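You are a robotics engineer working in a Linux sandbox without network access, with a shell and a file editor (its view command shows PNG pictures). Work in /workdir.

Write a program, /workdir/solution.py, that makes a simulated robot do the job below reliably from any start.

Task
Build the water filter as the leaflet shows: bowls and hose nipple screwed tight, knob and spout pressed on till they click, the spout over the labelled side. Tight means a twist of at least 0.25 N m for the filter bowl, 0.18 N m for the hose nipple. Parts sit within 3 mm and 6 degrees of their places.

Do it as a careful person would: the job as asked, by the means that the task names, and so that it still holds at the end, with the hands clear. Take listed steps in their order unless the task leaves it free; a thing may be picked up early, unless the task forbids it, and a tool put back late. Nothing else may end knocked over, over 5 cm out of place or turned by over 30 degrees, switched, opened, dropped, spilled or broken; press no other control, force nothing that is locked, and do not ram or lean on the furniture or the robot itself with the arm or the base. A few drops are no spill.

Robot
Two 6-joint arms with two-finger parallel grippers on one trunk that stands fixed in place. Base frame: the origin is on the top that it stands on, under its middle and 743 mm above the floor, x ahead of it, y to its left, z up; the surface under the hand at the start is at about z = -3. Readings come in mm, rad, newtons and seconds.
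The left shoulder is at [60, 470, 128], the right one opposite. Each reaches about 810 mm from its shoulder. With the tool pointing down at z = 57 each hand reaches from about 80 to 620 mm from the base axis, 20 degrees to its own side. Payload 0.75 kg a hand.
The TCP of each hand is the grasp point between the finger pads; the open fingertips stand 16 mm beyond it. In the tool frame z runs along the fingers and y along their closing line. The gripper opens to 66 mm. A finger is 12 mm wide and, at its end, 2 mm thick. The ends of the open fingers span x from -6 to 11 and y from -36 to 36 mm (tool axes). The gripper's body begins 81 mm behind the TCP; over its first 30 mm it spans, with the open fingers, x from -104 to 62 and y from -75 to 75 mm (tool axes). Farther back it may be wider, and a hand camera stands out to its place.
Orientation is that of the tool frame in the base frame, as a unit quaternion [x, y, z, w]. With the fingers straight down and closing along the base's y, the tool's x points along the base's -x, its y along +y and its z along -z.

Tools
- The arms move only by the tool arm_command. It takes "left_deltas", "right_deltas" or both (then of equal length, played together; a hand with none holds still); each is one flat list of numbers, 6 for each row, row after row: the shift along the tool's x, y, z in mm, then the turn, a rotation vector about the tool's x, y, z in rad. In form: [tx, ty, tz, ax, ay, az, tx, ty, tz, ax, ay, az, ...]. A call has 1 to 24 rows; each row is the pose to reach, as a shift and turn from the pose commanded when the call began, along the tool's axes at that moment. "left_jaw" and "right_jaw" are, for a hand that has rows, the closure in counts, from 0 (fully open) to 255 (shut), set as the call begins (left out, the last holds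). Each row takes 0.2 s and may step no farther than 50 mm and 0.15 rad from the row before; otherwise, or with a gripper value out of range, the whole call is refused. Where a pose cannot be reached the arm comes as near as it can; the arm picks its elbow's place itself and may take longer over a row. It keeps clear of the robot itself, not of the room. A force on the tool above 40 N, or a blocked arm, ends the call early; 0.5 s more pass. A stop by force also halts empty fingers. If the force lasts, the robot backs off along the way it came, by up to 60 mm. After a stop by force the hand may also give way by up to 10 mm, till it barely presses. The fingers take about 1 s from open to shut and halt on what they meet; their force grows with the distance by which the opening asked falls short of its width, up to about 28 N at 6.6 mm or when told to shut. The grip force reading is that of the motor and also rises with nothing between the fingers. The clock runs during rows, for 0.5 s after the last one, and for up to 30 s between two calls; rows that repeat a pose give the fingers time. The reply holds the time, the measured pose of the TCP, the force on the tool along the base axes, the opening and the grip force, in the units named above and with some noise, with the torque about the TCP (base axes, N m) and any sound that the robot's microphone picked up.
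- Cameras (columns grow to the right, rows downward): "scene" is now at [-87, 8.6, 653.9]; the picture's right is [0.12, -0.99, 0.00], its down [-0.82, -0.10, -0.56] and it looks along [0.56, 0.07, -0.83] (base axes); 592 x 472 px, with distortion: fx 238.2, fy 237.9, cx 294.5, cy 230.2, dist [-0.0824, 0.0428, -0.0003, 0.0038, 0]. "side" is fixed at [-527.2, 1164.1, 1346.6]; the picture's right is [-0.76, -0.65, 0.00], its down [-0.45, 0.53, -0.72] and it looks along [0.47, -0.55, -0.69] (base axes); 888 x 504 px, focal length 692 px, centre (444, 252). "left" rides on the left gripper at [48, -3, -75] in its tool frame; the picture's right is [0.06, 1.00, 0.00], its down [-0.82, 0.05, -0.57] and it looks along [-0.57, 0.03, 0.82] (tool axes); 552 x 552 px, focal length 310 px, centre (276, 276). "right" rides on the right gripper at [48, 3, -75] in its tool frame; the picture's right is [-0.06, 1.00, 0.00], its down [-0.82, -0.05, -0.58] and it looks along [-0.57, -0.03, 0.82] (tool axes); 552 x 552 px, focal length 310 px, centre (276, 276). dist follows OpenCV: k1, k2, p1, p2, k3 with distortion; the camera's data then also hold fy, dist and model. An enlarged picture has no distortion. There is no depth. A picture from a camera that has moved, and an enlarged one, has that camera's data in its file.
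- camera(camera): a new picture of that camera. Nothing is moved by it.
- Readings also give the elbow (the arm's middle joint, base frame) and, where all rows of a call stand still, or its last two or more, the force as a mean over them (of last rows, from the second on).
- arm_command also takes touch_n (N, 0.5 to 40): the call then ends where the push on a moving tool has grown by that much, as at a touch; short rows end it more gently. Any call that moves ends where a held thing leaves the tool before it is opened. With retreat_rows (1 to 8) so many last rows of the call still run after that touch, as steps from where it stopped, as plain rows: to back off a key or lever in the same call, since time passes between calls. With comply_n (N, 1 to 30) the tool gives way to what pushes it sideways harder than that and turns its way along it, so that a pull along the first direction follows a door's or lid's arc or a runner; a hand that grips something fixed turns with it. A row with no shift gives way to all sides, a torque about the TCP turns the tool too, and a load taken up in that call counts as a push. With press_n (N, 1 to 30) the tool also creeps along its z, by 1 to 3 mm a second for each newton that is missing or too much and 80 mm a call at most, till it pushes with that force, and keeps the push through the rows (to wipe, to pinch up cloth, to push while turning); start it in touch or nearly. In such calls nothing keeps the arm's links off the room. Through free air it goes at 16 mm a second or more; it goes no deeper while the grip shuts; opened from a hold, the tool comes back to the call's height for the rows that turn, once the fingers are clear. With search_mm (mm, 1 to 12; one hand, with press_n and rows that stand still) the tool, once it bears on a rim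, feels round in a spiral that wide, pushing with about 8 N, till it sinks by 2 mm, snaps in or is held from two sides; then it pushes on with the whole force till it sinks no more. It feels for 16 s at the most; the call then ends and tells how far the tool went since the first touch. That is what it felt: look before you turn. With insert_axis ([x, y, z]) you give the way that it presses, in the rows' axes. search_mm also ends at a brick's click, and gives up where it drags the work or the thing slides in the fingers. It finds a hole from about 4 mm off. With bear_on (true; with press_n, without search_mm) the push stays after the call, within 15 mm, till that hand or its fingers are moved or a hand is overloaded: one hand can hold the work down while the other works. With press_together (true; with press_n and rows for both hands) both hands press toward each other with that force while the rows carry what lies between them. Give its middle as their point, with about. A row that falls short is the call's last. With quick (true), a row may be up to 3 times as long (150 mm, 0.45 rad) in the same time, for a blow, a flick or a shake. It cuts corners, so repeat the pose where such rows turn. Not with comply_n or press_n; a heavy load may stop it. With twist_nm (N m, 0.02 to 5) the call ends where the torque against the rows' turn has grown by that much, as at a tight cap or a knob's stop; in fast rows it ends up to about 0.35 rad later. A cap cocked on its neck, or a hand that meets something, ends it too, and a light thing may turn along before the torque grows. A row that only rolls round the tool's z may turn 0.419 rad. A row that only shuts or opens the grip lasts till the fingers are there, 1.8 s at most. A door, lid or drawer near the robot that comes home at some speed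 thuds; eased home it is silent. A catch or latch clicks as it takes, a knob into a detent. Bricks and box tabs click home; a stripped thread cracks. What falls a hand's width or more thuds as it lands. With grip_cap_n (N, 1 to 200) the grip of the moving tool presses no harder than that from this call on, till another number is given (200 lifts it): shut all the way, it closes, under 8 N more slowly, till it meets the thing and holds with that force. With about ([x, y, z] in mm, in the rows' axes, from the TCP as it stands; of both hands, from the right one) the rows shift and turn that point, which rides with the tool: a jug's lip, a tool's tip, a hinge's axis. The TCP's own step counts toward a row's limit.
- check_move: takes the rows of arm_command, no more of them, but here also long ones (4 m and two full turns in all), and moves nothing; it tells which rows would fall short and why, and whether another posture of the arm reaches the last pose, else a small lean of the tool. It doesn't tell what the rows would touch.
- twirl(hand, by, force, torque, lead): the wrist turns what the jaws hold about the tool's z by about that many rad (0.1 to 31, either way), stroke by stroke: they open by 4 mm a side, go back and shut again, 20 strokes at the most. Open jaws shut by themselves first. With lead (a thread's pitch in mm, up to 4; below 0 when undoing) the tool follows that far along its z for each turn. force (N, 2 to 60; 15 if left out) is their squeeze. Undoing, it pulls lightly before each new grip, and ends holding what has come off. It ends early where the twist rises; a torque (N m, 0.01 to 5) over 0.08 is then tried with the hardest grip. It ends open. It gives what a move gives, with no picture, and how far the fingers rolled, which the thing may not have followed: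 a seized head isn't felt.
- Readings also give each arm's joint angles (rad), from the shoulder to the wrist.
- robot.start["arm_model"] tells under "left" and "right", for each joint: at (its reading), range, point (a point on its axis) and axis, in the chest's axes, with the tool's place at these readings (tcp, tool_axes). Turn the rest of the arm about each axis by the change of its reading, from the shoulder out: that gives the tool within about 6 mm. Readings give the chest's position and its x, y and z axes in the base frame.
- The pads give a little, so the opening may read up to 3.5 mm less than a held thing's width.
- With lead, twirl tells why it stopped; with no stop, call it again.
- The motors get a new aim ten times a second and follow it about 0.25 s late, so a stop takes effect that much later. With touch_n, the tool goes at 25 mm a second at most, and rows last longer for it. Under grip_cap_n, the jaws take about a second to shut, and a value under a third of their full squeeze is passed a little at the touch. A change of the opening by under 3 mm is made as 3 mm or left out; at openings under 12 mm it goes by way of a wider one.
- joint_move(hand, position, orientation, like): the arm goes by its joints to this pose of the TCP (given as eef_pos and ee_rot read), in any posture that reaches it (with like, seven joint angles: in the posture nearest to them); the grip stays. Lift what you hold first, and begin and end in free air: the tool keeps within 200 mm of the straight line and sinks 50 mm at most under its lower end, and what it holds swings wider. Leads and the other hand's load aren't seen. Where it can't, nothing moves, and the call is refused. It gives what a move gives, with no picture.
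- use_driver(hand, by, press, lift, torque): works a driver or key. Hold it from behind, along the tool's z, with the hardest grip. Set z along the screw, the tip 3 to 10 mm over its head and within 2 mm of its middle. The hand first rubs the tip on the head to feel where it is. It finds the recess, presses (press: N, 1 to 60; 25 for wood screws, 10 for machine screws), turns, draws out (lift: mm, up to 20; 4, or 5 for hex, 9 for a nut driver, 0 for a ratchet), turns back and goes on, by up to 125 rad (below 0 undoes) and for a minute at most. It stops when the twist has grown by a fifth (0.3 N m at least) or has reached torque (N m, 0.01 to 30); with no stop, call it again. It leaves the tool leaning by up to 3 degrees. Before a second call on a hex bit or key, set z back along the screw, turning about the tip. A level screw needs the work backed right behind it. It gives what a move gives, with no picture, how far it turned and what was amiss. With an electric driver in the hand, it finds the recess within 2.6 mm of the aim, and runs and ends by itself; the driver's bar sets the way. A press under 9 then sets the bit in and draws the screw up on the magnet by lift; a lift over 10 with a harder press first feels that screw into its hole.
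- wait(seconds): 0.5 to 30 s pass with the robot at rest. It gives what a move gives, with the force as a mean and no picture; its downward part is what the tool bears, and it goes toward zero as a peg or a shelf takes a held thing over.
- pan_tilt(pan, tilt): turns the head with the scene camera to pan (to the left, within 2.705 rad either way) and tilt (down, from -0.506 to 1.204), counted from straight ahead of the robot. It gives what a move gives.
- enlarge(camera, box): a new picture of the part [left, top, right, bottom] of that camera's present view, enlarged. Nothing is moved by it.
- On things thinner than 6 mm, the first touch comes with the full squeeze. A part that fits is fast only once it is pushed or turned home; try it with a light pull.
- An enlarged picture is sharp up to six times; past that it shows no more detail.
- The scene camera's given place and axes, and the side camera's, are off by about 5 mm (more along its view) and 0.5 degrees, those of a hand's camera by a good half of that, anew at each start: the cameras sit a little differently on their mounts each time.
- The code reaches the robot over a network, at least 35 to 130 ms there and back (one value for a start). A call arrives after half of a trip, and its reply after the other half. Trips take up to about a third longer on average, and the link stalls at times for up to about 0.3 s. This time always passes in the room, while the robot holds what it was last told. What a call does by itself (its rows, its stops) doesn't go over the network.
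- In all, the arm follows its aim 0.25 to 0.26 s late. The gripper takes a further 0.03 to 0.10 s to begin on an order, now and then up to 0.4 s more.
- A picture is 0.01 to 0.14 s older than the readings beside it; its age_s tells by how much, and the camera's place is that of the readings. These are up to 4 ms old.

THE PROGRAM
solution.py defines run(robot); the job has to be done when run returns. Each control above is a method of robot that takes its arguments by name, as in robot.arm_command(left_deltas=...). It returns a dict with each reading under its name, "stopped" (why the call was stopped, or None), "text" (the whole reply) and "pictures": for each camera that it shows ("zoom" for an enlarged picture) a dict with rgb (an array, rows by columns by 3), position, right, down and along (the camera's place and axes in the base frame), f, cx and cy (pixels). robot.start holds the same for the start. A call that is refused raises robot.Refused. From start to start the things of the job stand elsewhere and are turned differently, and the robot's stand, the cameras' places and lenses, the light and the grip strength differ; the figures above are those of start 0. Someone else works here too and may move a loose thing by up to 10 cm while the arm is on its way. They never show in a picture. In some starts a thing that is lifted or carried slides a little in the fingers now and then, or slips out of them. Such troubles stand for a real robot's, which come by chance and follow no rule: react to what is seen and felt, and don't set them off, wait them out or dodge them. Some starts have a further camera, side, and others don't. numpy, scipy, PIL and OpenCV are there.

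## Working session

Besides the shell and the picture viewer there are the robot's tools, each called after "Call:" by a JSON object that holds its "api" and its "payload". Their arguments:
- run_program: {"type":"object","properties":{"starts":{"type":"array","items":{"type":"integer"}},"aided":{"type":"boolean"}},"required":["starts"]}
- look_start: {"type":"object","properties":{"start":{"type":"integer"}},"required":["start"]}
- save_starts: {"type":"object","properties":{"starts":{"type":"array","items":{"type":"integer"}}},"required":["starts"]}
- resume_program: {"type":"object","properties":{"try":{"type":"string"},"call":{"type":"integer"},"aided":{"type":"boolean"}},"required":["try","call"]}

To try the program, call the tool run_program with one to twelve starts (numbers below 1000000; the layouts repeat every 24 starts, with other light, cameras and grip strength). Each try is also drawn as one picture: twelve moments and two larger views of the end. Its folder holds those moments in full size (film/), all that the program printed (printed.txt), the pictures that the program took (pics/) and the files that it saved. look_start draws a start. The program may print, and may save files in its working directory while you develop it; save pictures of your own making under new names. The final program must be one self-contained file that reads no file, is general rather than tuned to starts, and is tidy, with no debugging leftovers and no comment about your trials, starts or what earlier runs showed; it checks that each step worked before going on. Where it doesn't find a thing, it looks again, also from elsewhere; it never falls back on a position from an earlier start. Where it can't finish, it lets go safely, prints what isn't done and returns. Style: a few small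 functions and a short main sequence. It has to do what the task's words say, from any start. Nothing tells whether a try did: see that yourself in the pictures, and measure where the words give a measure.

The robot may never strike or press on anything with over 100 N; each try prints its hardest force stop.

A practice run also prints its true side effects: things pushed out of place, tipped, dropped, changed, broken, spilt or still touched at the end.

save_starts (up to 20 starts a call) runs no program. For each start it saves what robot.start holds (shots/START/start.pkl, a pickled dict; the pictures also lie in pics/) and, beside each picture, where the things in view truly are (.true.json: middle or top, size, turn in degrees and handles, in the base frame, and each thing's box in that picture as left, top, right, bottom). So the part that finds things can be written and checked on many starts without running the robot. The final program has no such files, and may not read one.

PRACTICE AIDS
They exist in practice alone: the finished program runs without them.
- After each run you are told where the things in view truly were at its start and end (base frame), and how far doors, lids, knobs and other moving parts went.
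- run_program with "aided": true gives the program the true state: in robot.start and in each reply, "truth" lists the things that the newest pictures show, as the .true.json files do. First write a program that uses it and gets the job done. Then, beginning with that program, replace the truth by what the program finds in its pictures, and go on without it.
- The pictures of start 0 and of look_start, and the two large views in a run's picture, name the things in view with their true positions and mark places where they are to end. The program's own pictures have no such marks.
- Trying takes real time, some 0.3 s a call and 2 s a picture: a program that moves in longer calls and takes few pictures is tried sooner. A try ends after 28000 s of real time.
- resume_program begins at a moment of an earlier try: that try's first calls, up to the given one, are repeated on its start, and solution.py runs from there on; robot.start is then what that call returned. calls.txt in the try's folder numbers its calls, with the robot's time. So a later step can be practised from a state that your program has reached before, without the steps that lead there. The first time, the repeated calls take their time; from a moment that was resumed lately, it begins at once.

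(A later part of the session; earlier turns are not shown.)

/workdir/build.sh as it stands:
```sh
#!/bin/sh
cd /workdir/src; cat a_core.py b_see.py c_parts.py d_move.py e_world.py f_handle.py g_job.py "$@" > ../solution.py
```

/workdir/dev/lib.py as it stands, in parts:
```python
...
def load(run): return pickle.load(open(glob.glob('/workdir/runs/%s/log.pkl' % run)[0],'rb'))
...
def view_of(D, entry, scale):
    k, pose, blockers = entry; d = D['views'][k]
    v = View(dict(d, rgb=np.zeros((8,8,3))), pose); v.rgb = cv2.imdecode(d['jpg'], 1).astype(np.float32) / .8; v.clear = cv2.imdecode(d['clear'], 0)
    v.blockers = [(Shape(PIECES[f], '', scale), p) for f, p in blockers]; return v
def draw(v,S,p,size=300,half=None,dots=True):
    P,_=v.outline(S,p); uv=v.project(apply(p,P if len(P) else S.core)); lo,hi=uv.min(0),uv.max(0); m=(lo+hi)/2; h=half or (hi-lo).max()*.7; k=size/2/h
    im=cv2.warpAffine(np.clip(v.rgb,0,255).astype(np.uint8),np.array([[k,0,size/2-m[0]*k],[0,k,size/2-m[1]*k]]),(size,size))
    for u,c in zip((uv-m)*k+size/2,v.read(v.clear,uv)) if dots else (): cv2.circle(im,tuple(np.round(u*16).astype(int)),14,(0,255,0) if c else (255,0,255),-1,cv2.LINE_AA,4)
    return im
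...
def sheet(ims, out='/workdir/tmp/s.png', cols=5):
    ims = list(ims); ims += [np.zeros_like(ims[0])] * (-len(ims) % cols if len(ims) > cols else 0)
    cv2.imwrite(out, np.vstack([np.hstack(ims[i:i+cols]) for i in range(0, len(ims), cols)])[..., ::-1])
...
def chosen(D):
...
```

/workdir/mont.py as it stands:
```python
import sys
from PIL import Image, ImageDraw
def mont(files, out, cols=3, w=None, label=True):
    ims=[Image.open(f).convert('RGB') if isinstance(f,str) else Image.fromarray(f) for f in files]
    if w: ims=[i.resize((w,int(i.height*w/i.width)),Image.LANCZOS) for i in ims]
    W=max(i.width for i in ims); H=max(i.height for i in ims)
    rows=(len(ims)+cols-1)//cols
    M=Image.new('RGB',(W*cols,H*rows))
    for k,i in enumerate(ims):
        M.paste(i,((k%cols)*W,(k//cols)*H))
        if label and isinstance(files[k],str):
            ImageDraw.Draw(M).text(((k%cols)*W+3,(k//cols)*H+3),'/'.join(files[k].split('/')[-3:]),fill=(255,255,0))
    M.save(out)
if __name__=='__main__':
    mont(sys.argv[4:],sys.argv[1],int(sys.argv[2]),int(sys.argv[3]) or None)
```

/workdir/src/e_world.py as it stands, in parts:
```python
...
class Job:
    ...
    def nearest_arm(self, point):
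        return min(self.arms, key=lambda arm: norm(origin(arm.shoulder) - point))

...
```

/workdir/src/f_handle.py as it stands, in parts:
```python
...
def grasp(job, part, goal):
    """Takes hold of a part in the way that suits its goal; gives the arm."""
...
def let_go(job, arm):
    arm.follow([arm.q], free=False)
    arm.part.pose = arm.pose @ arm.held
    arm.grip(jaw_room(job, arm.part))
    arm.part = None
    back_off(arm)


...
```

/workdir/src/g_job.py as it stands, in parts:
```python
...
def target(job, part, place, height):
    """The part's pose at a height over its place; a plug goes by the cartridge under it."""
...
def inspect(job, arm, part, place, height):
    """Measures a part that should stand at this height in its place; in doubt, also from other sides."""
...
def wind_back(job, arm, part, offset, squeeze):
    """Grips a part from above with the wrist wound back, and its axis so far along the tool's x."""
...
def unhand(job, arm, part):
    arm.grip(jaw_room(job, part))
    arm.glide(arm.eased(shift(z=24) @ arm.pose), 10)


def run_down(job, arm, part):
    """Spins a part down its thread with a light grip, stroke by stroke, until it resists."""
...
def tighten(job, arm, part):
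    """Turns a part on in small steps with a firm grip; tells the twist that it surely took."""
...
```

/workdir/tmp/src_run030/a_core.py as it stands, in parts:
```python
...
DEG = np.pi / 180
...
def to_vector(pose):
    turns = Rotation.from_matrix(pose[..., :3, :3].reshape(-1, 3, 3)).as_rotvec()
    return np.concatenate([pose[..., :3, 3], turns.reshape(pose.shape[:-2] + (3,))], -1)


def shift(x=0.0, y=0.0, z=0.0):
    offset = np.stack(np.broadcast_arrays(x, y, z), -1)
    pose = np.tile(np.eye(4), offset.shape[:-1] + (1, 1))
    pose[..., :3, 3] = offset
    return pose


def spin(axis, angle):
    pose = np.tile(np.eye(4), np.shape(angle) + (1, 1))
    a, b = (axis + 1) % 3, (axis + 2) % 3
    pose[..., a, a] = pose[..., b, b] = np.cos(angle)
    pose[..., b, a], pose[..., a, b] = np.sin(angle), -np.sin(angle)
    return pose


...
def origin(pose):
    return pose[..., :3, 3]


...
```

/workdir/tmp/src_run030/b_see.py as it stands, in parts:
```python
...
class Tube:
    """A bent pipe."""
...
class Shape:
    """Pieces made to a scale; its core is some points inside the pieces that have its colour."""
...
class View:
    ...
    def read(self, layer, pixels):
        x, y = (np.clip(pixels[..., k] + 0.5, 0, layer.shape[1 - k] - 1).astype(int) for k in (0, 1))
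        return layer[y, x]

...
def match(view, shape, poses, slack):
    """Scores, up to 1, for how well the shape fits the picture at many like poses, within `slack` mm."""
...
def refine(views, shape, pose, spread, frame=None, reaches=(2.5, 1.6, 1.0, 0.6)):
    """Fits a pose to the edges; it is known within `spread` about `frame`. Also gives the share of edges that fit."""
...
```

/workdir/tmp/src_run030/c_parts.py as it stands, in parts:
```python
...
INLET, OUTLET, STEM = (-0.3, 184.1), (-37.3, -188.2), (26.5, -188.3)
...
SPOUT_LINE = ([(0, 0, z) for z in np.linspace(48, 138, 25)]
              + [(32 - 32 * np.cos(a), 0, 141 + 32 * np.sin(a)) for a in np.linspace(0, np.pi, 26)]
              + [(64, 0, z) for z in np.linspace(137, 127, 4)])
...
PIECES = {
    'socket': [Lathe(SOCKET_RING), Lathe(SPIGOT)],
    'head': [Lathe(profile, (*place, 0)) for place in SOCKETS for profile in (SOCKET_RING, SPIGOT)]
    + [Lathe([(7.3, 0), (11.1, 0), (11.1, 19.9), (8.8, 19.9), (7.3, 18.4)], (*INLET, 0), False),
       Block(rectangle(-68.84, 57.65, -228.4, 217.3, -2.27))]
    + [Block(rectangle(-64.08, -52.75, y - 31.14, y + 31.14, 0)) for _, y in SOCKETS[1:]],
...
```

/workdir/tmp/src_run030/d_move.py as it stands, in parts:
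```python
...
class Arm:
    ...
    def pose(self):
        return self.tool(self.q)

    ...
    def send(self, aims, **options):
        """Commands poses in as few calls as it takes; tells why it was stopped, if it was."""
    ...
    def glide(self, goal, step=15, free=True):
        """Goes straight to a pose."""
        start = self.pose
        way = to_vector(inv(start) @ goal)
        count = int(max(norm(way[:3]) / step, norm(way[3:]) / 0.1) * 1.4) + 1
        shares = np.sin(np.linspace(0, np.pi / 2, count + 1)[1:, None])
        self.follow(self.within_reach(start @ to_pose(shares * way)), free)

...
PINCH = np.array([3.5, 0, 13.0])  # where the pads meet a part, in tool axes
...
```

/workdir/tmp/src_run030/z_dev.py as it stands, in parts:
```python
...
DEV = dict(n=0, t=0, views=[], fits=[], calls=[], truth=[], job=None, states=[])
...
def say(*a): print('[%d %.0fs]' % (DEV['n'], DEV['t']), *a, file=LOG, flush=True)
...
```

```bash
cd /workdir && cat dev/t_kin.py | head -60; cat dev/lint.py
```

```text
# kinematic dry run on random layouts: t_kin.py FROM TO  (negative numbers -1..-24 = the seen layouts)
exec(open('/workdir/dev/lib.py').read())
import io, contextlib
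L = pickle.load(open('/workdir/tmp/layouts.pkl', 'rb'))
def layout(seed):
    if seed < 0: return restore(Job(FakeRobot), L[-seed - 1])
    rng = np.random.default_rng(seed); base = L[rng.choice(list(L))]; job = restore(Job(FakeRobot), base)
    job.scale = s = rng.uniform(.87, 1.02); job.head = shift(rng.uniform(265, 315), rng.uniform(-100, 185), -4 + HEAD_HEIGHT * s) @ spin(Z, rng.uniform(-8, 8) * DEG)
    like = [l for l in L.values() if abs(l['head'][1, 3] - job.head[1, 3]) < 130]
    def draw(get, spread):
        l = like[rng.integers(len(like))]; p = job.head @ inv(l['head']) @ get(l); p[:2, 3] += rng.normal(size=2) * spread; return p
    for p in job.parts: p.pose = None
    job.rack = job.stand = None
    job.leaflet = Solid(job.head @ shift(rng.uniform(180, 290), rng.uniform(-30, 210), -HEAD_HEIGHT * s) @ spin(Z, rng.uniform(-.1, .1)) @ LEAFLET_LEAN @ shift(154), 10, -150, 10, (154, 215))
    def room(pts): return min(sol.distance(pts * [1, 1, 0] + [0, 0, z]).min() for z in (-2, 30) for sol in job.clutter())
    while True:
        p = draw(lambda l: l['rack'], 15) @ spin(Z, rng.normal() * .1); p[2, 3] = -4 + RACK_HEIGHT * s
        if room(apply(p, np.array([(x, y, 0) for x in (-120, -60, 0, 60, 120) for y in (-38, 38)]) * s)) > -12: job.rack = p; break
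    for k, part in enumerate(p for p in job.parts if p.name == 'seal'): part.pose = shift(*origin(job.rack @ shift((k - 1) * 78 * s)))
    for k in [15] + list(rng.permutation([k for k, p in enumerate(job.parts) if p.name not in ('seal', 'spout')])):
        part = job.parts[k]; spread = 50 if rng.random() < .04 else 20
        for t in itertools.count():
            p = draw(lambda l: l['stand'] if k == 15 else l['parts'][k][0], spread + t / 10)
            if 85 < p[0, 3] < 530 and room(origin(p)[None]) > (50 if k == 15 else part.kind.radius) * s + 18: break
        if k == 15: job.stand = shift(*p[:2, 3], -4 + STAND_HEIGHT * s) @ spin(Z, rng.uniform(140, 220) * DEG); part.pose = job.stand @ SPOUT_LEAN
        else: part.pose = shift(*p[:2, 3], -4)
    return job
def put_at(arm, T): arm.link.readings = {**arm.link.readings, arm.name + '_eef_pos': origin(T), arm.name + '_ee_rot': Rotation.from_matrix(T[:3, :3]).as_quat(), arm.name + '_opening': arm.opening or WAIST[0]}; arm.aim = T
WAIST = [10]
Arm.send = lambda self, aims, **k: put_at(self, aims[-1])
Arm.follow = lambda self, path, free=True: put_at(self, self.shoulder @ frames(path[-1])[2])
Arm.push = lambda *a: None
def in_grip(job, arm, part): WAIST[0] = part.kind.waist * job.scale; arm.send([arm.aim]); return True
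def examine(job, arm, part, *a): return True
def check_hold(job, arm): arm.part.pose = arm.pose @ arm.held; return 0
def lower(arm, goal, h): arm.glide(goal @ inv(arm.held)); return 0
def run_down(job, arm, part): wind_back(job, arm, part, 0, 16); arm.roll(5.7); unhand(job, arm, part)
def tighten(job, arm, part): wind_back(job, arm, part, 3.5, 16); unhand(job, arm, part); return 1
def press_home(job, arm, most): job.link.clicked = True
track_head = lambda job: np.eye(4); take_stock = table_views = seek_lost = lambda *a, **k: None
_inspect, _plan, _move = inspect, plan, move
def inspect(job, arm, part, place, height):
    _inspect(job, arm, part, place, height)
    if part.name == 'seal' and height == 2: part.pose = part.pose @ spin(Z, RANDOM.uniform(0, 7)) @ spin(Y, .05)
def plan(job, part, *a):
    out = _plan(job, part, *a)
    if sys._getframe(1).f_code.co_name == 'grasp' and out[0] > 6 + 3 * (part.name == 'seal'): print('%s:%s%.0f' % (part.name[:4], out[1].name[0], out[0]))
    return out
def move(job, part, goal, depth):
    if not job.over_head(goal): print('ASIDE', part.name[:4], origin(part.pose)[:2].astype(int), origin(goal)[:2].astype(int), 'L' * int(lean(goal) > .5))
    return _move(job, part, goal, depth)
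def dry(seed, upto=16):
    job = layout(seed)
    for arm in job.arms: arm.follow([Arm.PARKED])
    for k, step in enumerate(STEPS[:upto]):
        if not persist(job, fit, *step): print('FAILED', k); break
    else: upto < 16 or persist(job, clear_hands)
    return job
if __name__ == '__main__':
    for seed in map(int, sys.argv[2:]) if sys.argv[1] == 'only' else range(int(sys.argv[1]), int(sys.argv[2])):
import ast, builtins, symtable, sys, re
src=open('/workdir/solution.py').read(); top=symtable.symtable(src,'s','exec')
defined={s.get_name() for s in top.get_symbols() if s.is_assigned() or s.is_imported() or s.is_namespace()}
used=set()
def walk(t):
    for s in t.get_symbols():
        if s.is_referenced() and s.is_global():
            used.add(s.get_name())
            if s.get_name() not in defined and not hasattr(builtins,s.get_name()): print('undefined',s.get_name(),'in',t.get_name())
    for c in t.get_children(): walk(c)
walk(top); print('unused',defined-used-{'run'})
tree=ast.parse(src); sig={}
for n in ast.walk(tree):
    if isinstance(n,ast.FunctionDef): sig.setdefault(n.name,[]).append(n.args)
attrs={n.attr for n in ast.walk(tree) if isinstance(n,ast.Attribute)}
print('unused methods',[k for k in sig if k not in attrs and len(re.findall(r'\b%s\b'%k,src))<2])
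for n in ast.walk(tree):
    if isinstance(n,ast.Call) and not any(isinstance(a,ast.Starred) for a in n.args):
        name=getattr(n.func,'id',None) or (getattr(n.func,'attr',None) if getattr(getattr(n.func,'value',None),'id','') in ('arm','job','view','self') else None)
        if name in sig:
            k=len(n.args)+isinstance(n.func,ast.Attribute)
            if not any((k<=len(a.args) or a.vararg) and k+len(n.keywords)>=len(a.args)-len(a.defaults) for a in sig[name]): print('args',name,n.lineno)
print(len(src.splitlines()),'lines; longer than 120:',[i+1 for i,l in enumerate(src.splitlines()) if len(l)>120])
```

```bash
cd /workdir && cat > tmp/d.py <<'E'
exec(open('/workdir/dev/lib.py').read())
for r in sorted(glob.glob('/workdir/runs/028_*')) + sorted(glob.glob('/workdir/runs/027_*')):
    D = pickle.load(open(r + '/log.pkl', 'rb')); fw, bw, nip = [], [], []
    st = [s['n'] for s in D['states']]
    for c in D['calls']:
        if c['control'] != 'arm_command': continue
        h = 'left' if 'left_deltas' in c['kw'] else 'right'
        m = c['r'][h + '_ft_torque'][2]
        if 'twist_nm' in c['kw'] and not c['r']['stopped']: fw.append(m)
        elif c['by'][1:3] == ['roll', 'wind_back']: bw.append(m)
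        elif c['by'][1] == 'tighten' and c['n'] < st[2]: nip.append(m); g = c['r'][h + '_gripper_force']
    print(r[-12:], 'scale %.2f' % D['state']['scale'], 'fw %.3f+-%.3f' % (np.median(fw), np.std(fw)), 'bw %.3f+-%.3f' % (np.median(bw), np.std(bw)), 'grip', g, 'nipple mean %.2f' % np.mean(nip), np.array(nip))
E
python tmp/d.py 2>&1 | cut -c1-230
```

```text
028_start144 scale 1.00 fw 0.145+-0.031 bw -0.080+-0.026 grip 29.0 nipple mean 0.35 [0.32 0.31 0.3  0.23 0.29 0.41 0.49 0.47]
028_start145 scale 0.96 fw 0.140+-0.027 bw -0.095+-0.019 grip 31.9 nipple mean 0.34 [0.37 0.37 0.39 0.33 0.3  0.28 0.23 0.04 0.37 0.46 0.55]
028_start146 scale 0.92 fw 0.155+-0.038 bw -0.080+-0.022 grip 33.1 nipple mean 0.50 [0.42 0.5  0.58]
028_start147 scale 0.98 fw 0.120+-0.026 bw -0.060+-0.020 grip 30.1 nipple mean 0.31 [0.21 0.3  0.25 0.22 0.18 0.36 0.44 0.52]
028_start149 scale 0.91 fw 0.135+-0.072 bw -0.080+-0.016 grip 23.9 nipple mean 0.35 [0.43 0.42 0.36 0.36 0.4  0.37 0.27 0.26 0.24 0.27 0.4  0.47]
028_start152 scale 0.90 fw 0.160+-0.024 bw -0.100+-0.021 grip 25.8 nipple mean 0.32 [0.18 0.1  0.24 0.32 0.31 0.34 0.35 0.38 0.43 0.41 0.36 0.47]
028_start154 scale 0.99 fw 0.130+-0.029 bw -0.090+-0.025 grip 26.3 nipple mean 0.31 [ 0.22  0.3  -0.02  0.31  0.31  0.39  0.31  0.33  0.4   0.56]
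028_start157 scale 0.87 fw 0.130+-0.041 bw -0.070+-0.020 grip 22.5 nipple mean 0.33 [0.31 0.3  0.37 0.36 0.46 0.36 0.34 0.26 0.34 0.3  0.27 0.33 0.29 0.34 0.37 0.26 0.36 0.34 0.38]
028_start158 scale 0.99 fw 0.130+-0.019 bw -0.070+-0.028 grip 22.8 nipple mean 0.35 [0.34 0.38 0.32 0.36 0.39 0.28 0.39 0.36 0.39 0.33 0.37 0.33 0.37 0.31 0.28 0.34 0.33 0.39 0.44]
028_start159 scale 0.97 fw 0.150+-0.044 bw -0.090+-0.031 grip 32.9 nipple mean 0.52 [0.45 0.59]
028_start162 scale 0.95 fw 0.090+-0.036 bw -0.065+-0.025 grip 24.5 nipple mean 0.33 [0.47 0.41 0.35 0.4  0.35 0.27 0.25 0.29 0.16 0.2  0.46]
028_start163 scale 0.99 fw 0.140+-0.025 bw -0.105+-0.026 grip 32.9 nipple mean 0.34 [0.18 0.31 0.36 0.44 0.43]
027_start124 scale 1.01 fw 0.140+-0.025 bw -0.080+-0.031 grip 27.3 nipple mean 0.47 [0.46 0.49]
027_start125 scale 0.91 fw 0.135+-0.070 bw -0.090+-0.019 grip 33.6 nipple mean 0.48 [0.47 0.5 ]
027_start129 scale 0.92 fw 0.130+-0.067 bw -0.080+-0.030 grip 26.2 nipple mean 0.41 [0.39 0.43 0.4  0.35 0.42 0.47]
/027_start22 scale 0.97 fw 0.140+-0.032 bw -0.090+-0.035 grip 32.9 nipple mean 0.48 [0.43 0.53]
/027_start23 scale 0.93 fw 0.140+-0.022 bw -0.070+-0.026 grip 26.1 nipple mean 0.34 [0.37 0.38 0.29 0.41 0.32 0.15 0.27 0.27 0.27 0.37 0.51 0.5 ]
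/027_start37 scale 0.87 fw 0.130+-0.031 bw -0.100+-0.027 grip 28.4 nipple mean 0.30 [0.15 0.17 0.23 0.3  0.34 0.39 0.29 0.3  0.25 0.32 0.28 0.38 0.31 0.31 0.35 0.33 0.18 0.35 0.42]
/027_start38 scale 0.99 fw 0.140+-0.034 bw -0.080+-0.014 grip 32.8 nipple mean 0.47 [0.47 0.47]
/027_start42 scale 0.95 fw 0.140+-0.035 bw -0.080+-0.031 grip 29.8 nipple mean 0.37 [0.28 0.33 0.41 0.47 0.51 0.19 0.08 0.3  0.41 0.48 0.63]
```

```bash
cd /workdir && cat src/x_twist.py; ls -d runs/026*; cat runs/026*/printed.txt | cut -c1-200 | head -20; ./lg $(basename runs/026*) 'TW|twist|X ' 220 | head -50; cat dev/resume.py
```

```text
def screw(job, part, place):
    arm = job.nearest_arm(origin(part.pose))
    def yaw():
        T = [t for t in DEV['truth'] if part.name in t['name']]
        return min(T, key=lambda t: norm(np.array(t['centre']) - origin(part.pose)))['yaw'] if T else None
    run_down(job, arm, part)
    inspect(job, arm, part, place, part.kind.seat)
    say('X yaw', yaw())
    for limit in (0.12, 0.15, 0.18, 0.21, 0.24, 0.28, 0.33, 0.4, 0.5):
        wind_back(job, arm, part, PINCH[0], 200)
        axis = arm.aim @ shift(PINCH[0]); q = arm.q; n = DEV['n']
        stop = arm.send([axis @ spin(Z, a) @ shift(-PINCH[0]) for a in np.arange(0.0125, 1.2, 0.0125)], twist_nm=limit)
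        say('X limit', limit, 'calls', DEV['n'] - n, (stop or 'none')[:20], 'rolled %.2f' % (arm.q - q)[5], 'yaw', yaw(), 'gap', arm.gap, arm.link.readings[arm.name + '_gripper_force'], arm.twist)
        unhand(job, arm, part)
        if not stop: break
    for squeeze in (200, 26):
        wind_back(job, arm, part, PINCH[0], squeeze)
        axis = arm.aim @ shift(PINCH[0]); out = []
        for a in np.arange(0.04, 1.2, 0.04):
            arm.send([axis @ spin(Z, a) @ shift(-PINCH[0])] * 4); out.append('%.0f/%s' % (100 * arm.twist, yaw()))
        say('X plain', squeeze, arm.link.readings[arm.name + '_gripper_force'], *out)
        unhand(job, arm, part)
    wind_back(job, arm, part, PINCH[0], 200)
    base = arm.aim; out = []
    for a in np.r_[np.arange(0, 0.06, 0.005), np.arange(0.06, -0.001, -0.004)]:
        arm.send([base @ spin(Z, a)] * 4)
        cam = camera_pose(job.link.call('camera', camera=arm.name)['pictures'][arm.name])
        out.append('%.2f/%.2f/%.0f' % (a / DEG, to_vector(inv(base) @ cam @ inv(arm.bracket))[5] / DEG, 100 * DEV['calls'][-2]['r'][arm.name + '_ft_torque'][2]))
    say('X loop', *out)
    r = job.link.call('twirl', hand=arm.name, by=1.0, torque=0.25, lead=2.0); say('X twirl', yaw(), [l for l in r['text'].split('\n') if not l.startswith(('left', 'right', 'chest', 'head'))])
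    arm.aim, arm.aim_known = arm.reading, False
    unhand(job, arm, part)
runs/026_start13
The filter is built.
real 467 s, cpu 7, 159 MB
[170 309s] X yaw 89.0
[175 318s] X limit 0.12 calls 1 stopped in row 4 (le rolled 0.03 yaw 88.0 gap 26.5 32.9 -0.33
[185 329s] X limit 0.15 calls 1 stopped in row 4 (le rolled 0.01 yaw 87.0 gap 25.8 32.9 -0.12
[192 337s] X limit 0.18 calls 1 stopped in row 4 (le rolled 0.02 yaw 86.0 gap 26.2 33.1 -0.04
[199 345s] X limit 0.21 calls 1 stopped in row 4 (le rolled 0.02 yaw 85.0 gap 26.2 32.6 0.02
[207 357s] X limit 0.24 calls 1 stopped in row 8 (le rolled 0.07 yaw 84.0 gap 25.8 32.8 -0.01
[214 369s] X limit 0.28 calls 1 stopped in row 12 (l rolled 0.10 yaw 83.0 gap 26.5 33.1 -0.06
[221 382s] X limit 0.33 calls 1 stopped in row 13 (l rolled 0.13 yaw 81.0 gap 26.5 32.8 -0.1
[231 415s] X limit 0.4 calls 4 none rolled 1.18 yaw 75.0 gap 26.9 33.5 0.5
[266 462s] X plain 200 33.4 26/75.0 24/75.0 30/75.0 33/75.0 39/75.0 35/75.0 46/74.0 44/74.0 39/74.0 34/74.0 34/74.0 36/73.0 31/73.0 34/73.0 29/73.0 34/73.0 38/73.0 35/73.0 33/73.0 33/73.0 37/73.0 38/73.0 42/73.0 31/72.0 
[303 511s] X plain 26 24.9 30/72.0 25/72.0 24/72.0 26/72.0 31/72.0 38/72.0 34/72.0 37/72.0 34/72.0 36/72.0 38/72.0 35/72.0 33/72.0 38/72.0 32/72.0 29/72.0 33/72.0 28/72.0 21/72.0 26/72.0 12/72.0 7/72.0 36/71.0 37/71.0 45
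[369 562s] X loop 0.00/0.00/6 0.29/0.00/6 0.57/0.13/28 0.86/0.26/19 1.15/0.44/25 1.43/0.63/31 1.72/1.22/33 2.01/1.43/15 2.29/1.55/23 2.58/1.70/26 2.86/2.29/35 3.15/2.51/9 3.44/2.65/33 3.21/2.79/20 2.98/2.91/27 2.75/2.93/
[370 588s] X twirl 72.0 ['t: 587.8', 'fingers rolled: 0.995', 'strokes: 2']
# usage: resume.py RUN STEP COUNT  -> builds solution.py, prints the call number
exec(open('/workdir/dev/lib.py').read())
import base64, subprocess
D = load(sys.argv[1]); st = next(s for s in D['states'] if sum(f for _, f in s['parts']) == int(sys.argv[2])); st['count'] = int(sys.argv[3])
subprocess.run(['/workdir/build.sh', *sys.argv[4:], 'z_dev.py'])
s = open('/workdir/solution.py').read().replace('RESUME = None', 'RESUME = %r' % base64.b64encode(pickle.dumps(st)))
open('/workdir/solution.py', 'w').write(s); print('call', st['n'])
```

```bash
cd /workdir && cat > src/x_twist2.py <<'E'

def screw(job, part, place):
    arm = job.nearest_arm(origin(part.pose))
    def yaw():
        T = [t for t in DEV['truth'] if part.name in t['name']]
        return min(T, key=lambda t: norm(np.array(t['centre']) - origin(part.pose)))['yaw'] if T else None
    run_down(job, arm, part)
    inspect(job, arm, part, place, part.kind.seat)
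    say('X yaw', yaw())
    tighten(job, arm, part)
    inspect(job, arm, part, place, part.kind.seat)
    say('X yaw', yaw())
    for limit in (0.18, 0.21, 0.24, 0.27, 0.30, 0.33, 0.4):
        wind_back(job, arm, part, PINCH[0], 30)
        axis = arm.aim @ shift(PINCH[0]); q = arm.q; n = DEV['n']
        stop = arm.send([axis @ spin(Z, a) @ shift(-PINCH[0]) for a in np.arange(0.0125, 1.0, 0.0125)], twist_nm=limit)
        say('X limit', limit, 'calls', DEV['n'] - n, (stop or 'none')[:120], 'rolled %.2f' % (arm.q - q)[5], 'yaw', yaw(), 'gap', arm.gap, arm.link.readings[arm.name + '_gripper_force'], arm.twist)
        unhand(job, arm, part)
        inspect(job, arm, part, place, part.kind.seat)
        if not stop: break
E
python dev/resume.py 028_start157 1 1 x_twist2.py
```

```text
call 96
```

Call:
{"api": "resume_program", "payload": {"try": "028_start157", "call": 96, "aided": true}}

```text
start 157: the program ran to its end; ended at 437 s after 161 calls; force stops 0; side effects: none; picture: runs/031_start157/film.png
truly, at the start (base frame, mm): rubber seal middle [295.0, 490.0, 11.0], turned -101.0 degrees; sediment cartridge middle [460.0, 319.0, 38.0], turned -127.0 degrees; end plug middle [90.0, -117.0, 3.0], turned -128.0 degrees; rubber seal middle [282.0, 422.0, 11.0], turned -101.0 degrees; carbon cartridge middle [481.0, 403.0, 38.0], turned -78.0 degrees; end plug middle [156.0, -100.0, 3.0], turned -110.0 degrees; rubber seal middle [269.0, 354.0, 11.0], turned -101.0 degrees; clay cartridge middle [447.0, 137.0, 38.0], turned -85.0 degrees; end plug middle [325.0, -228.0, 3.0], turned -105.0 degrees; inlet sieve middle [447.0, 252.0, 4.0], turned -95.0 degrees; filter bowl middle [396.0, -43.0, 56.0], turned -91.0 degrees; filter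 bowl middle [506.0, -132.0, 56.0], turned -108.0 degrees; filter bowl middle [423.0, -276.0, 56.0], turned -87.0 degrees; hose nipple middle [392.0, 433.0, 12.0], turned -109.0 degrees; filter tap knob middle [340.0, -293.0, 2.0], turned -101.0 degrees; filter spout middle [331.0, -373.0, 87.0], turned -85.0 degrees
truly, at the end (base frame, mm): rubber seal middle [295.0, 490.0, 11.0], turned -101.0 degrees; sediment cartridge middle [460.0, 319.0, 38.0], turned -127.0 degrees; end plug middle [90.0, -117.0, 3.0], turned -128.0 degrees; rubber seal middle [282.0, 422.0, 11.0], turned -101.0 degrees; carbon cartridge middle [481.0, 403.0, 38.0], turned -78.0 degrees; end plug middle [156.0, -100.0, 3.0], turned -110.0 degrees; rubber seal middle [269.0, 354.0, 11.0], turned -101.0 degrees; clay cartridge middle [447.0, 137.0, 38.0], turned -85.0 degrees; end plug middle [325.0, -228.0, 3.0], turned -105.0 degrees; inlet sieve middle [311.0, 252.0, 43.0], turned -58.0 degrees; filter bowl middle [396.0, -43.0, 56.0], turned -91.0 degrees; filter bowl middle [506.0, -132.0, 56.0], turned -108.0 degrees; filter bowl middle [423.0, -276.0, 56.0], turned -87.0 degrees; hose nipple middle [311.0, 252.0, 56.0], turned 80.0 degrees; filter tap knob middle [340.0, -293.0, 2.0], turned -101.0 degrees; filter spout middle [331.0, -373.0, 87.0], turned -85.0 degrees
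The filter is built.
real 313 s, cpu 14, 159 MB
```

```bash
cd /workdir && ./lg 031_start157 'X |tightened|head insp|rolled' 260 | head -50
```

```text
[126 194s] head inspect score 0.88 [-0.33 0.02 0.14]
[137 226s] rolled 2.83 z 45.5 F [2.5, -1.9, 1.0] M [-0.17, 0.02, 0.14] 27.2
[138 231s] rolled 2.86 z 44.3 F [1.4, -1.8, 3.3] M [-0.02, -0.01, 0.1] 27.2
[145 248s] rolled 2.84 z 42.9 F [1.9, -1.9, 7.1] M [0.1, 0.13, 0.13] 27.2
[146 254s] rolled 2.85 z 41.9 F [0.2, -0.6, 2.0] M [-0.2, 0.04, 0.14] 27.2
[153 269s] rolled 2.85 z 41.9 F [0.6, -1.4, 6.5] M [-0.01, 0.19, 0.14] 27.2
[154 274s] rolled 2.85 z 41.0 F [3.5, -3.1, 5.5] M [0.05, 0.1, 0.06] 27.2
[162 293s] rolled 2.84 z 39.8 F [-0.9, 0.7, 5.1] M [-0.19, -0.08, 0.08] 27.0
[163 300s] rolled 2.86 z 39.0 F [7.0, -7.3, 2.4] M [0.13, 0.11, 0.13] 11.8
[166 304s] head inspect score 0.19 0.82 [-8.51 3.19 2.88]
[168 304s] X yaw 90.0
[198 362s] tightened nipple 0.24 0.42/27 0.37/27 0.37/27 0.33/27 0.36/27 0.33/27 0.35/27 0.27/27 0.28/27 0.35/27 0.31/27 0.30/27 0.34/27 0.37/27 0.33/27 0.29/27 0.31/27 0.38/27 0.40/27
[199 362s] head inspect score 0.88 [-8.49 3.11 2.88]
[201 362s] X yaw 84.0
[207 370s] X limit 0.18 calls 1 stopped in row 3 (left hand): the torque grew by the amount asked;
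[211 373s] head inspect score 0.89 [-8.54 3.09 2.91]
[217 379s] X limit 0.21 calls 1 stopped in row 3 (left hand): the torque grew by the amount asked;
[221 383s] head inspect score 0.88 [-8.57 3.1 2.92]
[227 389s] X limit 0.24 calls 1 stopped in row 5 (left hand): the torque grew by the amount asked;
[231 393s] head inspect score 0.89 [-8.58 3.1 2.92]
[237 399s] X limit 0.27 calls 1 stopped in row 4 (left hand): the torque grew by the amount asked;
[241 402s] head inspect score 0.89 [-8.58 3.09 2.92]
[250 429s] X limit 0.3 calls 4 none rolled 0.97 yaw 80.0 gap 26.8 23.4 0.4
[253 432s] head inspect score 0.88 [-8.63 3.09 2.93]
```

```bash
cd /workdir
cat > tmp/d.py <<'E'
exec(open('/workdir/dev/lib.py').read())
for r in sorted(sum((glob.glob('/workdir/runs/%s_*' % k) for k in sys.argv[1:]), [])):
    try: D = pickle.load(open(r + '/log.pkl', 'rb'))
    except Exception: continue
    S = D['states'] + [D['state']]
    d = [to_vector(inv(a['head']) @ b['head']) for a, b in zip(S, S[1:])]
    t = to_vector(inv(S[0]['head']) @ S[-1]['head'])
    print(r[-12:], 'total %.0fmm %.1fdeg' % (norm(t[:2]), t[5] / DEG), *['%d:%.0f' % (k, norm(x[:2])) for k, x in enumerate(d) if norm(x[:2]) > 1.5])
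E
python tmp/d.py 025 027 028 030
```

```text
/025_start12 total 0mm 0.0deg
/025_start13 total 10mm 3.2deg 1:10
/025_start14 total 1mm 0.1deg
/025_start15 total 6mm 1.7deg 1:6
/025_start16 total 1mm 0.2deg
/025_start17 total 1mm 0.1deg
/025_start18 total 1mm 0.0deg
/025_start19 total 1mm 0.1deg
/025_start20 total 1mm 0.0deg
/025_start21 total 10mm 3.0deg 1:10
027_start124 total 4mm 0.9deg 1:3
027_start125 total 1mm 0.3deg
027_start129 total 1mm 0.2deg
/027_start22 total 1mm 0.1deg
/027_start23 total 1mm 0.3deg
/027_start37 total 10mm 3.2deg 1:10
/027_start38 total 0mm 0.0deg
/027_start42 total 0mm 0.0deg
028_start144 total 0mm -0.1deg
028_start145 total 1mm 0.1deg
028_start146 total 1mm 0.1deg
028_start147 total 0mm 0.1deg
028_start149 total 1mm 0.1deg
028_start152 total 15mm 1.8deg 1:10 13:9
028_start154 total 7mm 1.8deg 1:7
028_start157 total 10mm 3.2deg 1:10
028_start158 total 0mm 0.1deg
028_start159 total 5mm 1.4deg 1:5
028_start162 total 0mm 0.1deg
028_start163 total 9mm 2.3deg 1:7 11:2
030_start144 total 0mm 0.0deg
030_start146 total 1mm 0.2deg
030_start147 total 0mm 0.0deg
030_start149 total 1mm 0.2deg
030_start154 total 1mm 0.2deg
030_start157 total 10mm 3.2deg 1:10
030_start158 total 1mm 0.0deg
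030_start163 total 0mm 0.0deg
```

```bash
cd /workdir && ls runs/030_start147; cat > tmp/d.py <<'E'
exec(open('/workdir/dev/lib.py').read())
for r in sorted(sum((glob.glob('/workdir/runs/%s_*' % k) for k in sys.argv[1:]), [])):
    try: D = pickle.load(open(r + '/log.pkl', 'rb'))
    except Exception: continue
    H = D['state']['head']
    F = [f for f in chosen(D) if f['form'] == 'spout' and f['what'] in ('check_hold', 'inspect')]
    print(r[-12:], 'head yaw %.1f' % (to_vector(H)[5] / DEG), *['%s %.1f (%.2f)' % (f['what'][:4], to_vector(inv(H @ spin(Z, np.pi)) @ f['pose'])[5] / DEG, f['score']) for f in F], 'final %.1f' % (to_vector(inv(H @ spin(Z, np.pi)) @ D['state']['parts'][-1][0])[5] / DEG))
E
python tmp/d.py 028 030;  ./lg 030_start147 '.' 200 | awk '/STEP 15/,/STEP 16/'
```

```text
calls.txt
film
film.png
log.pkl
log.txt
pics
printed.txt
solution.py
028_start144 head yaw -4.2 chec 0.2 (0.41) insp 0.5 (0.42) final 0.5
028_start145 head yaw -0.8 chec -0.2 (0.42) insp 0.0 (0.41) final 0.0
028_start146 head yaw -0.7 chec -0.8 (0.34) insp 0.0 (0.45) final 0.0
028_start147 head yaw -3.1 chec 1.0 (0.36) insp 0.5 (0.36) final 0.5
028_start149 head yaw 0.9 chec 1.6 (0.37) insp -0.2 (0.44) final -0.2
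028_start152 head yaw 2.6 chec 1.1 (0.39) insp 1.1 (0.47) final 1.1
028_start154 head yaw -3.4 chec 1.3 (0.42) insp 0.9 (0.49) final 0.9
028_start157 head yaw -3.6 chec 0.4 (0.32) insp -0.0 (0.42) final -0.0
028_start158 head yaw 2.0 chec -0.1 (0.33) insp -0.1 (0.44) final -0.1
028_start159 head yaw -3.9 chec -0.3 (0.33) insp 0.5 (0.50) final 0.5
028_start162 head yaw 2.1 final -29.5
028_start163 head yaw -1.1 chec -0.5 (0.38) insp -0.1 (0.44) final -0.1
030_start144 head yaw -4.1 chec 0.1 (0.36) insp 1.0 (0.47) final 1.0
030_start146 head yaw -0.7 chec 0.9 (0.43) insp -0.0 (0.42) final -0.0
030_start147 head yaw -3.1 chec -0.8 (0.29) insp -0.2 (0.35) final -0.2
030_start149 head yaw 1.0 chec 1.8 (0.35) insp 0.5 (0.43) final 0.5
030_start154 head yaw -5.1 chec 0.0 (0.33) insp 0.6 (0.44) final 0.6
030_start157 head yaw -3.6 chec 1.4 (0.39) chec 0.5 (0.37) insp -0.0 (0.36) final -0.0
030_start158 head yaw 2.0 chec 0.2 (0.31) insp -0.5 (0.41) final -0.5
030_start163 head yaw -3.4 chec -0.4 (0.42) insp 0.1 (0.48) final 0.1
[1037 1646s] === STEP 15 spout
[1037 1646s] take spout right [406.5 -324.3 15.6] lean 2 cost 3.2 tilt 0.75
[1041 1656s] see check_place spout r score 0.40 0.41 moved [-0.8 0.5 0.8] tilt [-1. 1.4] head [147.2 -427.4 -18.5] gap 40.6
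[1044 1659s] see check_place spout r score 0.35 0.43 moved [0.1 -0. -0.1] tilt [-1.1 1.1] head [147.3 -427.4 -18.6] gap 35.6
[1045 1660s] settle grasp 1 [-0. -1.2 -0.1]
[1047 1663s] settle close_on 1 [-0.1 -0. -0.3]
[1050 1664s] see check_place spout r score 0.31 0.30 moved [0.4 0.1 -0. ] tilt [-1.3 1.2] head [147.7 -427.4 -18.6] gap 8.8
[1054 1670s] see put spout r score 0.24 0.29 0.29 0.33 0.32 0.29 0.24 0.23 0.25 moved [-0. 0.2 0.5] tilt [0.5 0.6] head [-37.2 -189.9 31.6] gap 8.8
[1055 1670s] head line_up score 0.60 [-0.33 -0.37 0.05]
[1059 1678s] settle line_up 3 [-0.1 0.4 0.2]
[1065 1684s] lowered [0.2 -0.2 0.4] F [2.8, 0.7, 4.2]
[1066 1684s] push 6 [0. 0.3 -2.6] F [0.9, 2.3, 3.2]
[1067 1685s] push 10 [0. 0.9 -2.7] F [2.6, 2.4, 6.2]
[1068 1686s] push 14 [0.3 1. -2.9] F [3.7, 3.1, 10.1]
[1069 1687s] push 18 [0.5 1. -3.1] F [5.0, 4.0, 12.3]
[1070 1688s] push 22 [0.4 0.8 -3.2] F [2.3, 1.5, 13.3]
[1071 1688s] push 26 [0.3 0.5 -3.4] F [0.5, 1.1, 15.7]
[1072 1689s] NEWS ['push', 'press_home', 'press_spout', 'fasten'] None ['heard: snap']
[1072 1689s] push 30 [0.6 1.2 -4.1] F [2.1, 5.7, 15.8]
[1077 1694s] head inspect score 0.60 [-0.34 -0.36 0.05]
[1079 1694s] see inspect spout r score 0.29 0.35 moved [1. -1. -1.] tilt [-0.4 1.7] head [-36.2 -189.2 1.5] gap 39.8
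```

```bash
cd /workdir && cat > dev/t_yaw.py <<'E'
exec(open('/workdir/dev/lib.py').read())
TRUE = {'030_start144': -94, '030_start146': -92, '030_start147': -97, '030_start149': -90, '030_start154': -96, '030_start157': -95, '030_start158': -90, '030_start163': -93}
ims = []
for r in sorted(sum((glob.glob('/workdir/runs/%s_*' % k) for k in sys.argv[1:]), [])):
    D = pickle.load(open(r + '/log.pkl', 'rb')); H = D['state']['head']; name = r.split('/')[-1]
    ask = lambda p: to_vector(inv(H @ spin(Z, np.pi)) @ p)[5] / DEG
    out = []
    for f in [f for f in chosen(D) if f['form'] == 'spout' and f['what'] in ('check_hold', 'inspect')][-2:]:
        v = view_of(D, f['views'][-1], f['scale']); pose = f['pose']
        S = Shape([Tube(SPOUT_LINE[15:], 4.9)], '', f['scale'])
        slides = shift(*np.mgrid[-3:3.1:1, -6:6.1:0.5, 0:1].reshape(3, -1))
        turns = np.arange(-15, 15.1, 0.5) * DEG
        sc = np.array([match(v, S, slides @ t, 0.7) for t in pose @ spin(Z, turns)])
        i, j = np.unravel_index(sc.argmax(), sc.shape); p2 = slides[j] @ pose @ spin(Z, turns[i])
        p3, share = refine([v], S, p2, np.array([2, 2, 2, 0, 0, 0.05]), reaches=(1.6, 1, 0.6))
        up = shift(*origin(H @ shift(*np.array([*OUTLET, 0]) * f['scale']))[:2], pose[2, 3]) @ spin(Z, to_vector(H)[5] + np.pi)
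        s1 = [match(v, Shape(PIECES['arc'], '', f['scale']), t[None], .7)[0] for t in up @ spin(Z, turns)]
        out.append('%s %.1f tilt %s -> 2D %.1f (%.2f %s) ref %.1f | upright %.1f (%.2f)' % (f['what'][:4], ask(pose), np.round(pose[:2, 2] / DEG, 1), ask(p2), sc.max(), origin(slides[j])[:2], ask(p3), turns[np.argmax(s1)] / DEG, max(s1)))
        if name[-3:] in ('147', '158'): ims += [draw(v, S, pose), draw(v, S, p2)]
    print(name, 'true %.1f' % (TRUE.get(name, np.nan) + 90 - to_vector(H)[5] / DEG), *out, sep='\n   ')
sheet(ims, cols=4)
E
python dev/t_yaw.py 030
```

```text
030_start144
   true 0.1
   chec 0.1 tilt [-0.7 -0.4] -> 2D 1.1 (0.76 [-2.  1.]) ref 0.9 | upright 0.0 (0.59)
   insp 1.0 tilt [-0.1  0.1] -> 2D -0.5 (0.81 [-2. -1.]) ref -0.6 | upright 0.5 (0.77)
030_start146
   true -1.3
   chec 0.9 tilt [0.  0.1] -> 2D 1.4 (0.86 [-1.  1.]) ref 1.5 | upright -4.5 (0.58)
   insp -0.0 tilt [0.2 1.2] -> 2D -1.0 (0.75 [-1.  -0.5]) ref -1.6 | upright -2.5 (0.72)
030_start147
   true -3.9
   chec -0.8 tilt [0.5 0.6] -> 2D -3.3 (0.79 [ 0.  -2.5]) ref -3.2 | upright -1.0 (0.71)
   insp -0.2 tilt [-0.4  1.7] -> 2D -6.2 (0.82 [-2.  -5.5]) ref -5.7 | upright -3.5 (0.75)
030_start149
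   true -1.0
   chec 1.8 tilt [ 0.5 -1.3] -> 2D 3.3 (0.75 [-3.  1.]) ref 2.4 | upright 5.0 (0.56)
   insp 0.5 tilt [ 0.2 -0.2] -> 2D -0.0 (0.82 [-2.  -0.5]) ref -0.2 | upright 0.0 (0.82)
030_start154
   true -0.9
   chec 0.0 tilt [ 0.5 -0.6] -> 2D 0.5 (0.75 [-1.   0.5]) ref 0.7 | upright 0.0 (0.70)
   insp 0.6 tilt [-0.2  0.4] -> 2D -1.9 (0.80 [-1. -2.]) ref -2.4 | upright 0.0 (0.73)
030_start157
   true -1.4
   chec 0.5 tilt [0.2 0.5] -> 2D 1.0 (0.75 [-3.  1.]) ref 0.2 | upright 2.0 (0.58)
   insp -0.0 tilt [-0.2  0.5] -> 2D -3.0 (0.82 [-2. -2.]) ref -3.9 | upright -1.0 (0.77)
030_start158
   true -2.0
   chec 0.2 tilt [ 0.3 -0.2] -> 2D 6.7 (0.77 [3. 5.]) ref 6.1 | upright -1.5 (0.69)
   insp -0.5 tilt [-0.5  1.3] -> 2D -1.5 (0.69 [ 1.  -1.5]) ref -2.2 | upright -4.0 (0.63)
030_start163
   true 0.4
   chec -0.4 tilt [-0.2  0.1] -> 2D 0.1 (0.76 [-3.  2.]) ref -0.0 | upright -1.0 (0.66)
   insp 0.1 tilt [-0.3  0.4] -> 2D 0.1 (0.69 [-1.   0.5]) ref 0.1 | upright -1.0 (0.61)
```

View /workdir/tmp/s.png

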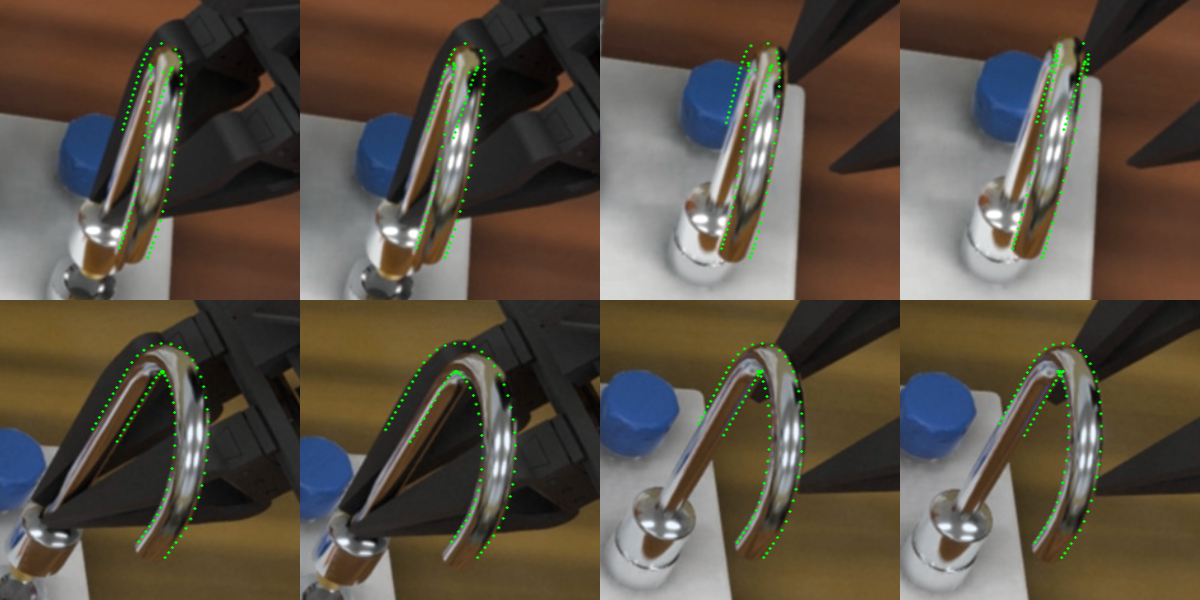

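```bash
cd /workdir && python dev/t_yaw.py 025 027 028 2>&1 | awk '/start/{n=$1} /chec/{c=$2} /insp/{print n, "held", c, "insp", $2, "upright", $(NF-1), $NF}'
```

```text
025_start12 held -3.1 insp 0.8 upright 0.5 (0.75)
025_start13 held 0.1 insp -0.0 upright -0.5 (0.78)
025_start15 held 0.1 insp -0.0 upright -1.0 (0.76)
025_start16 held 0.1 insp -0.7 upright -1.0 (0.81)
025_start17 held -0.2 insp 1.5 upright 2.0 (0.73)
025_start18 held -1.5 insp 0.8 upright -1.0 (0.80)
025_start19 held 1.0 insp -0.6 upright -1.5 (0.63)
025_start20 held -0.3 insp 0.5 upright 1.0 (0.75)
025_start21 held 0.3 insp 0.0 upright 0.5 (0.79)
027_start124 held 0.1 insp 0.7 upright -1.0 (0.74)
027_start125 held 1.7 insp 0.2 upright -0.5 (0.79)
027_start129 held 0.9 insp -4.0 upright -5.0 (0.62)
027_start22 held -0.5 insp -0.5 upright -1.0 (0.74)
027_start23 held 0.8 insp -1.0 upright -2.0 (0.73)
027_start38 held -0.0 insp -0.2 upright -3.0 (0.61)
027_start42 held -0.1 insp -0.0 upright -4.0 (0.73)
028_start144 held 0.2 insp 0.5 upright 0.0 (0.76)
028_start145 held -0.2 insp 0.0 upright -2.0 (0.58)
028_start146 held -0.8 insp 0.0 upright -1.5 (0.73)
028_start147 held 1.0 insp 0.5 upright -1.5 (0.72)
028_start149 held 1.6 insp -0.2 upright -0.5 (0.81)
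028_start152 held 1.1 insp 1.1 upright 1.0 (0.77)
028_start154 held 1.3 insp 0.9 upright 1.0 (0.72)
028_start157 held 0.4 insp -0.0 upright -0.5 (0.76)
028_start158 held -0.1 insp -0.1 upright -2.5 (0.65)
028_start159 held -0.3 insp 0.5 upright 0.0 (0.76)
028_start163 held -0.5 insp -0.1 upright -2.0 (0.63)
```

```bash
cd /workdir
cat > src/x_swivel.py <<'E'

STEPS = STEPS[-1:]
_press_spout = press_spout
def press_spout(job, part, place):
    _press_spout(job, part, place)
    def yaw(): return [t['yaw'] for t in DEV['truth'] if 'spout' in t['name']]
    say('X before', yaw(), 'head %.1f' % (to_vector(job.head)[5] / DEG))
    arm = grasp(job, part, part.pose)
    arm.glide(arm.pose @ arm.held @ spin(Z, 10 * DEG) @ inv(arm.held), free=False)
    say('X twist', arm.twist, arm.force)
    let_go(job, arm)
    inspect(job, arm, part, place, part.kind.seat)
    say('X after', yaw(), 'head %.1f' % (to_vector(job.head)[5] / DEG), 'seen %.1f' % (to_vector(inv(target(job, part, place, 0)) @ part.pose)[5] / DEG))
E
./build.sh x_swivel.py z_dev.py; python dev/lint.py | head -3
```

```text
unused {'_', 'X'}
unused methods []
2018 lines; longer than 120: [341, 723, 1059, 1217, 1243, 1359, 1649, 1672, 1923, 1951, 1952, 1960, 1961, 1966, 1975, 1977, 1980, 1981, 1982, 1983, 1985, 1986, 1987, 1988, 1989, 1999, 2000, 2018]
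```

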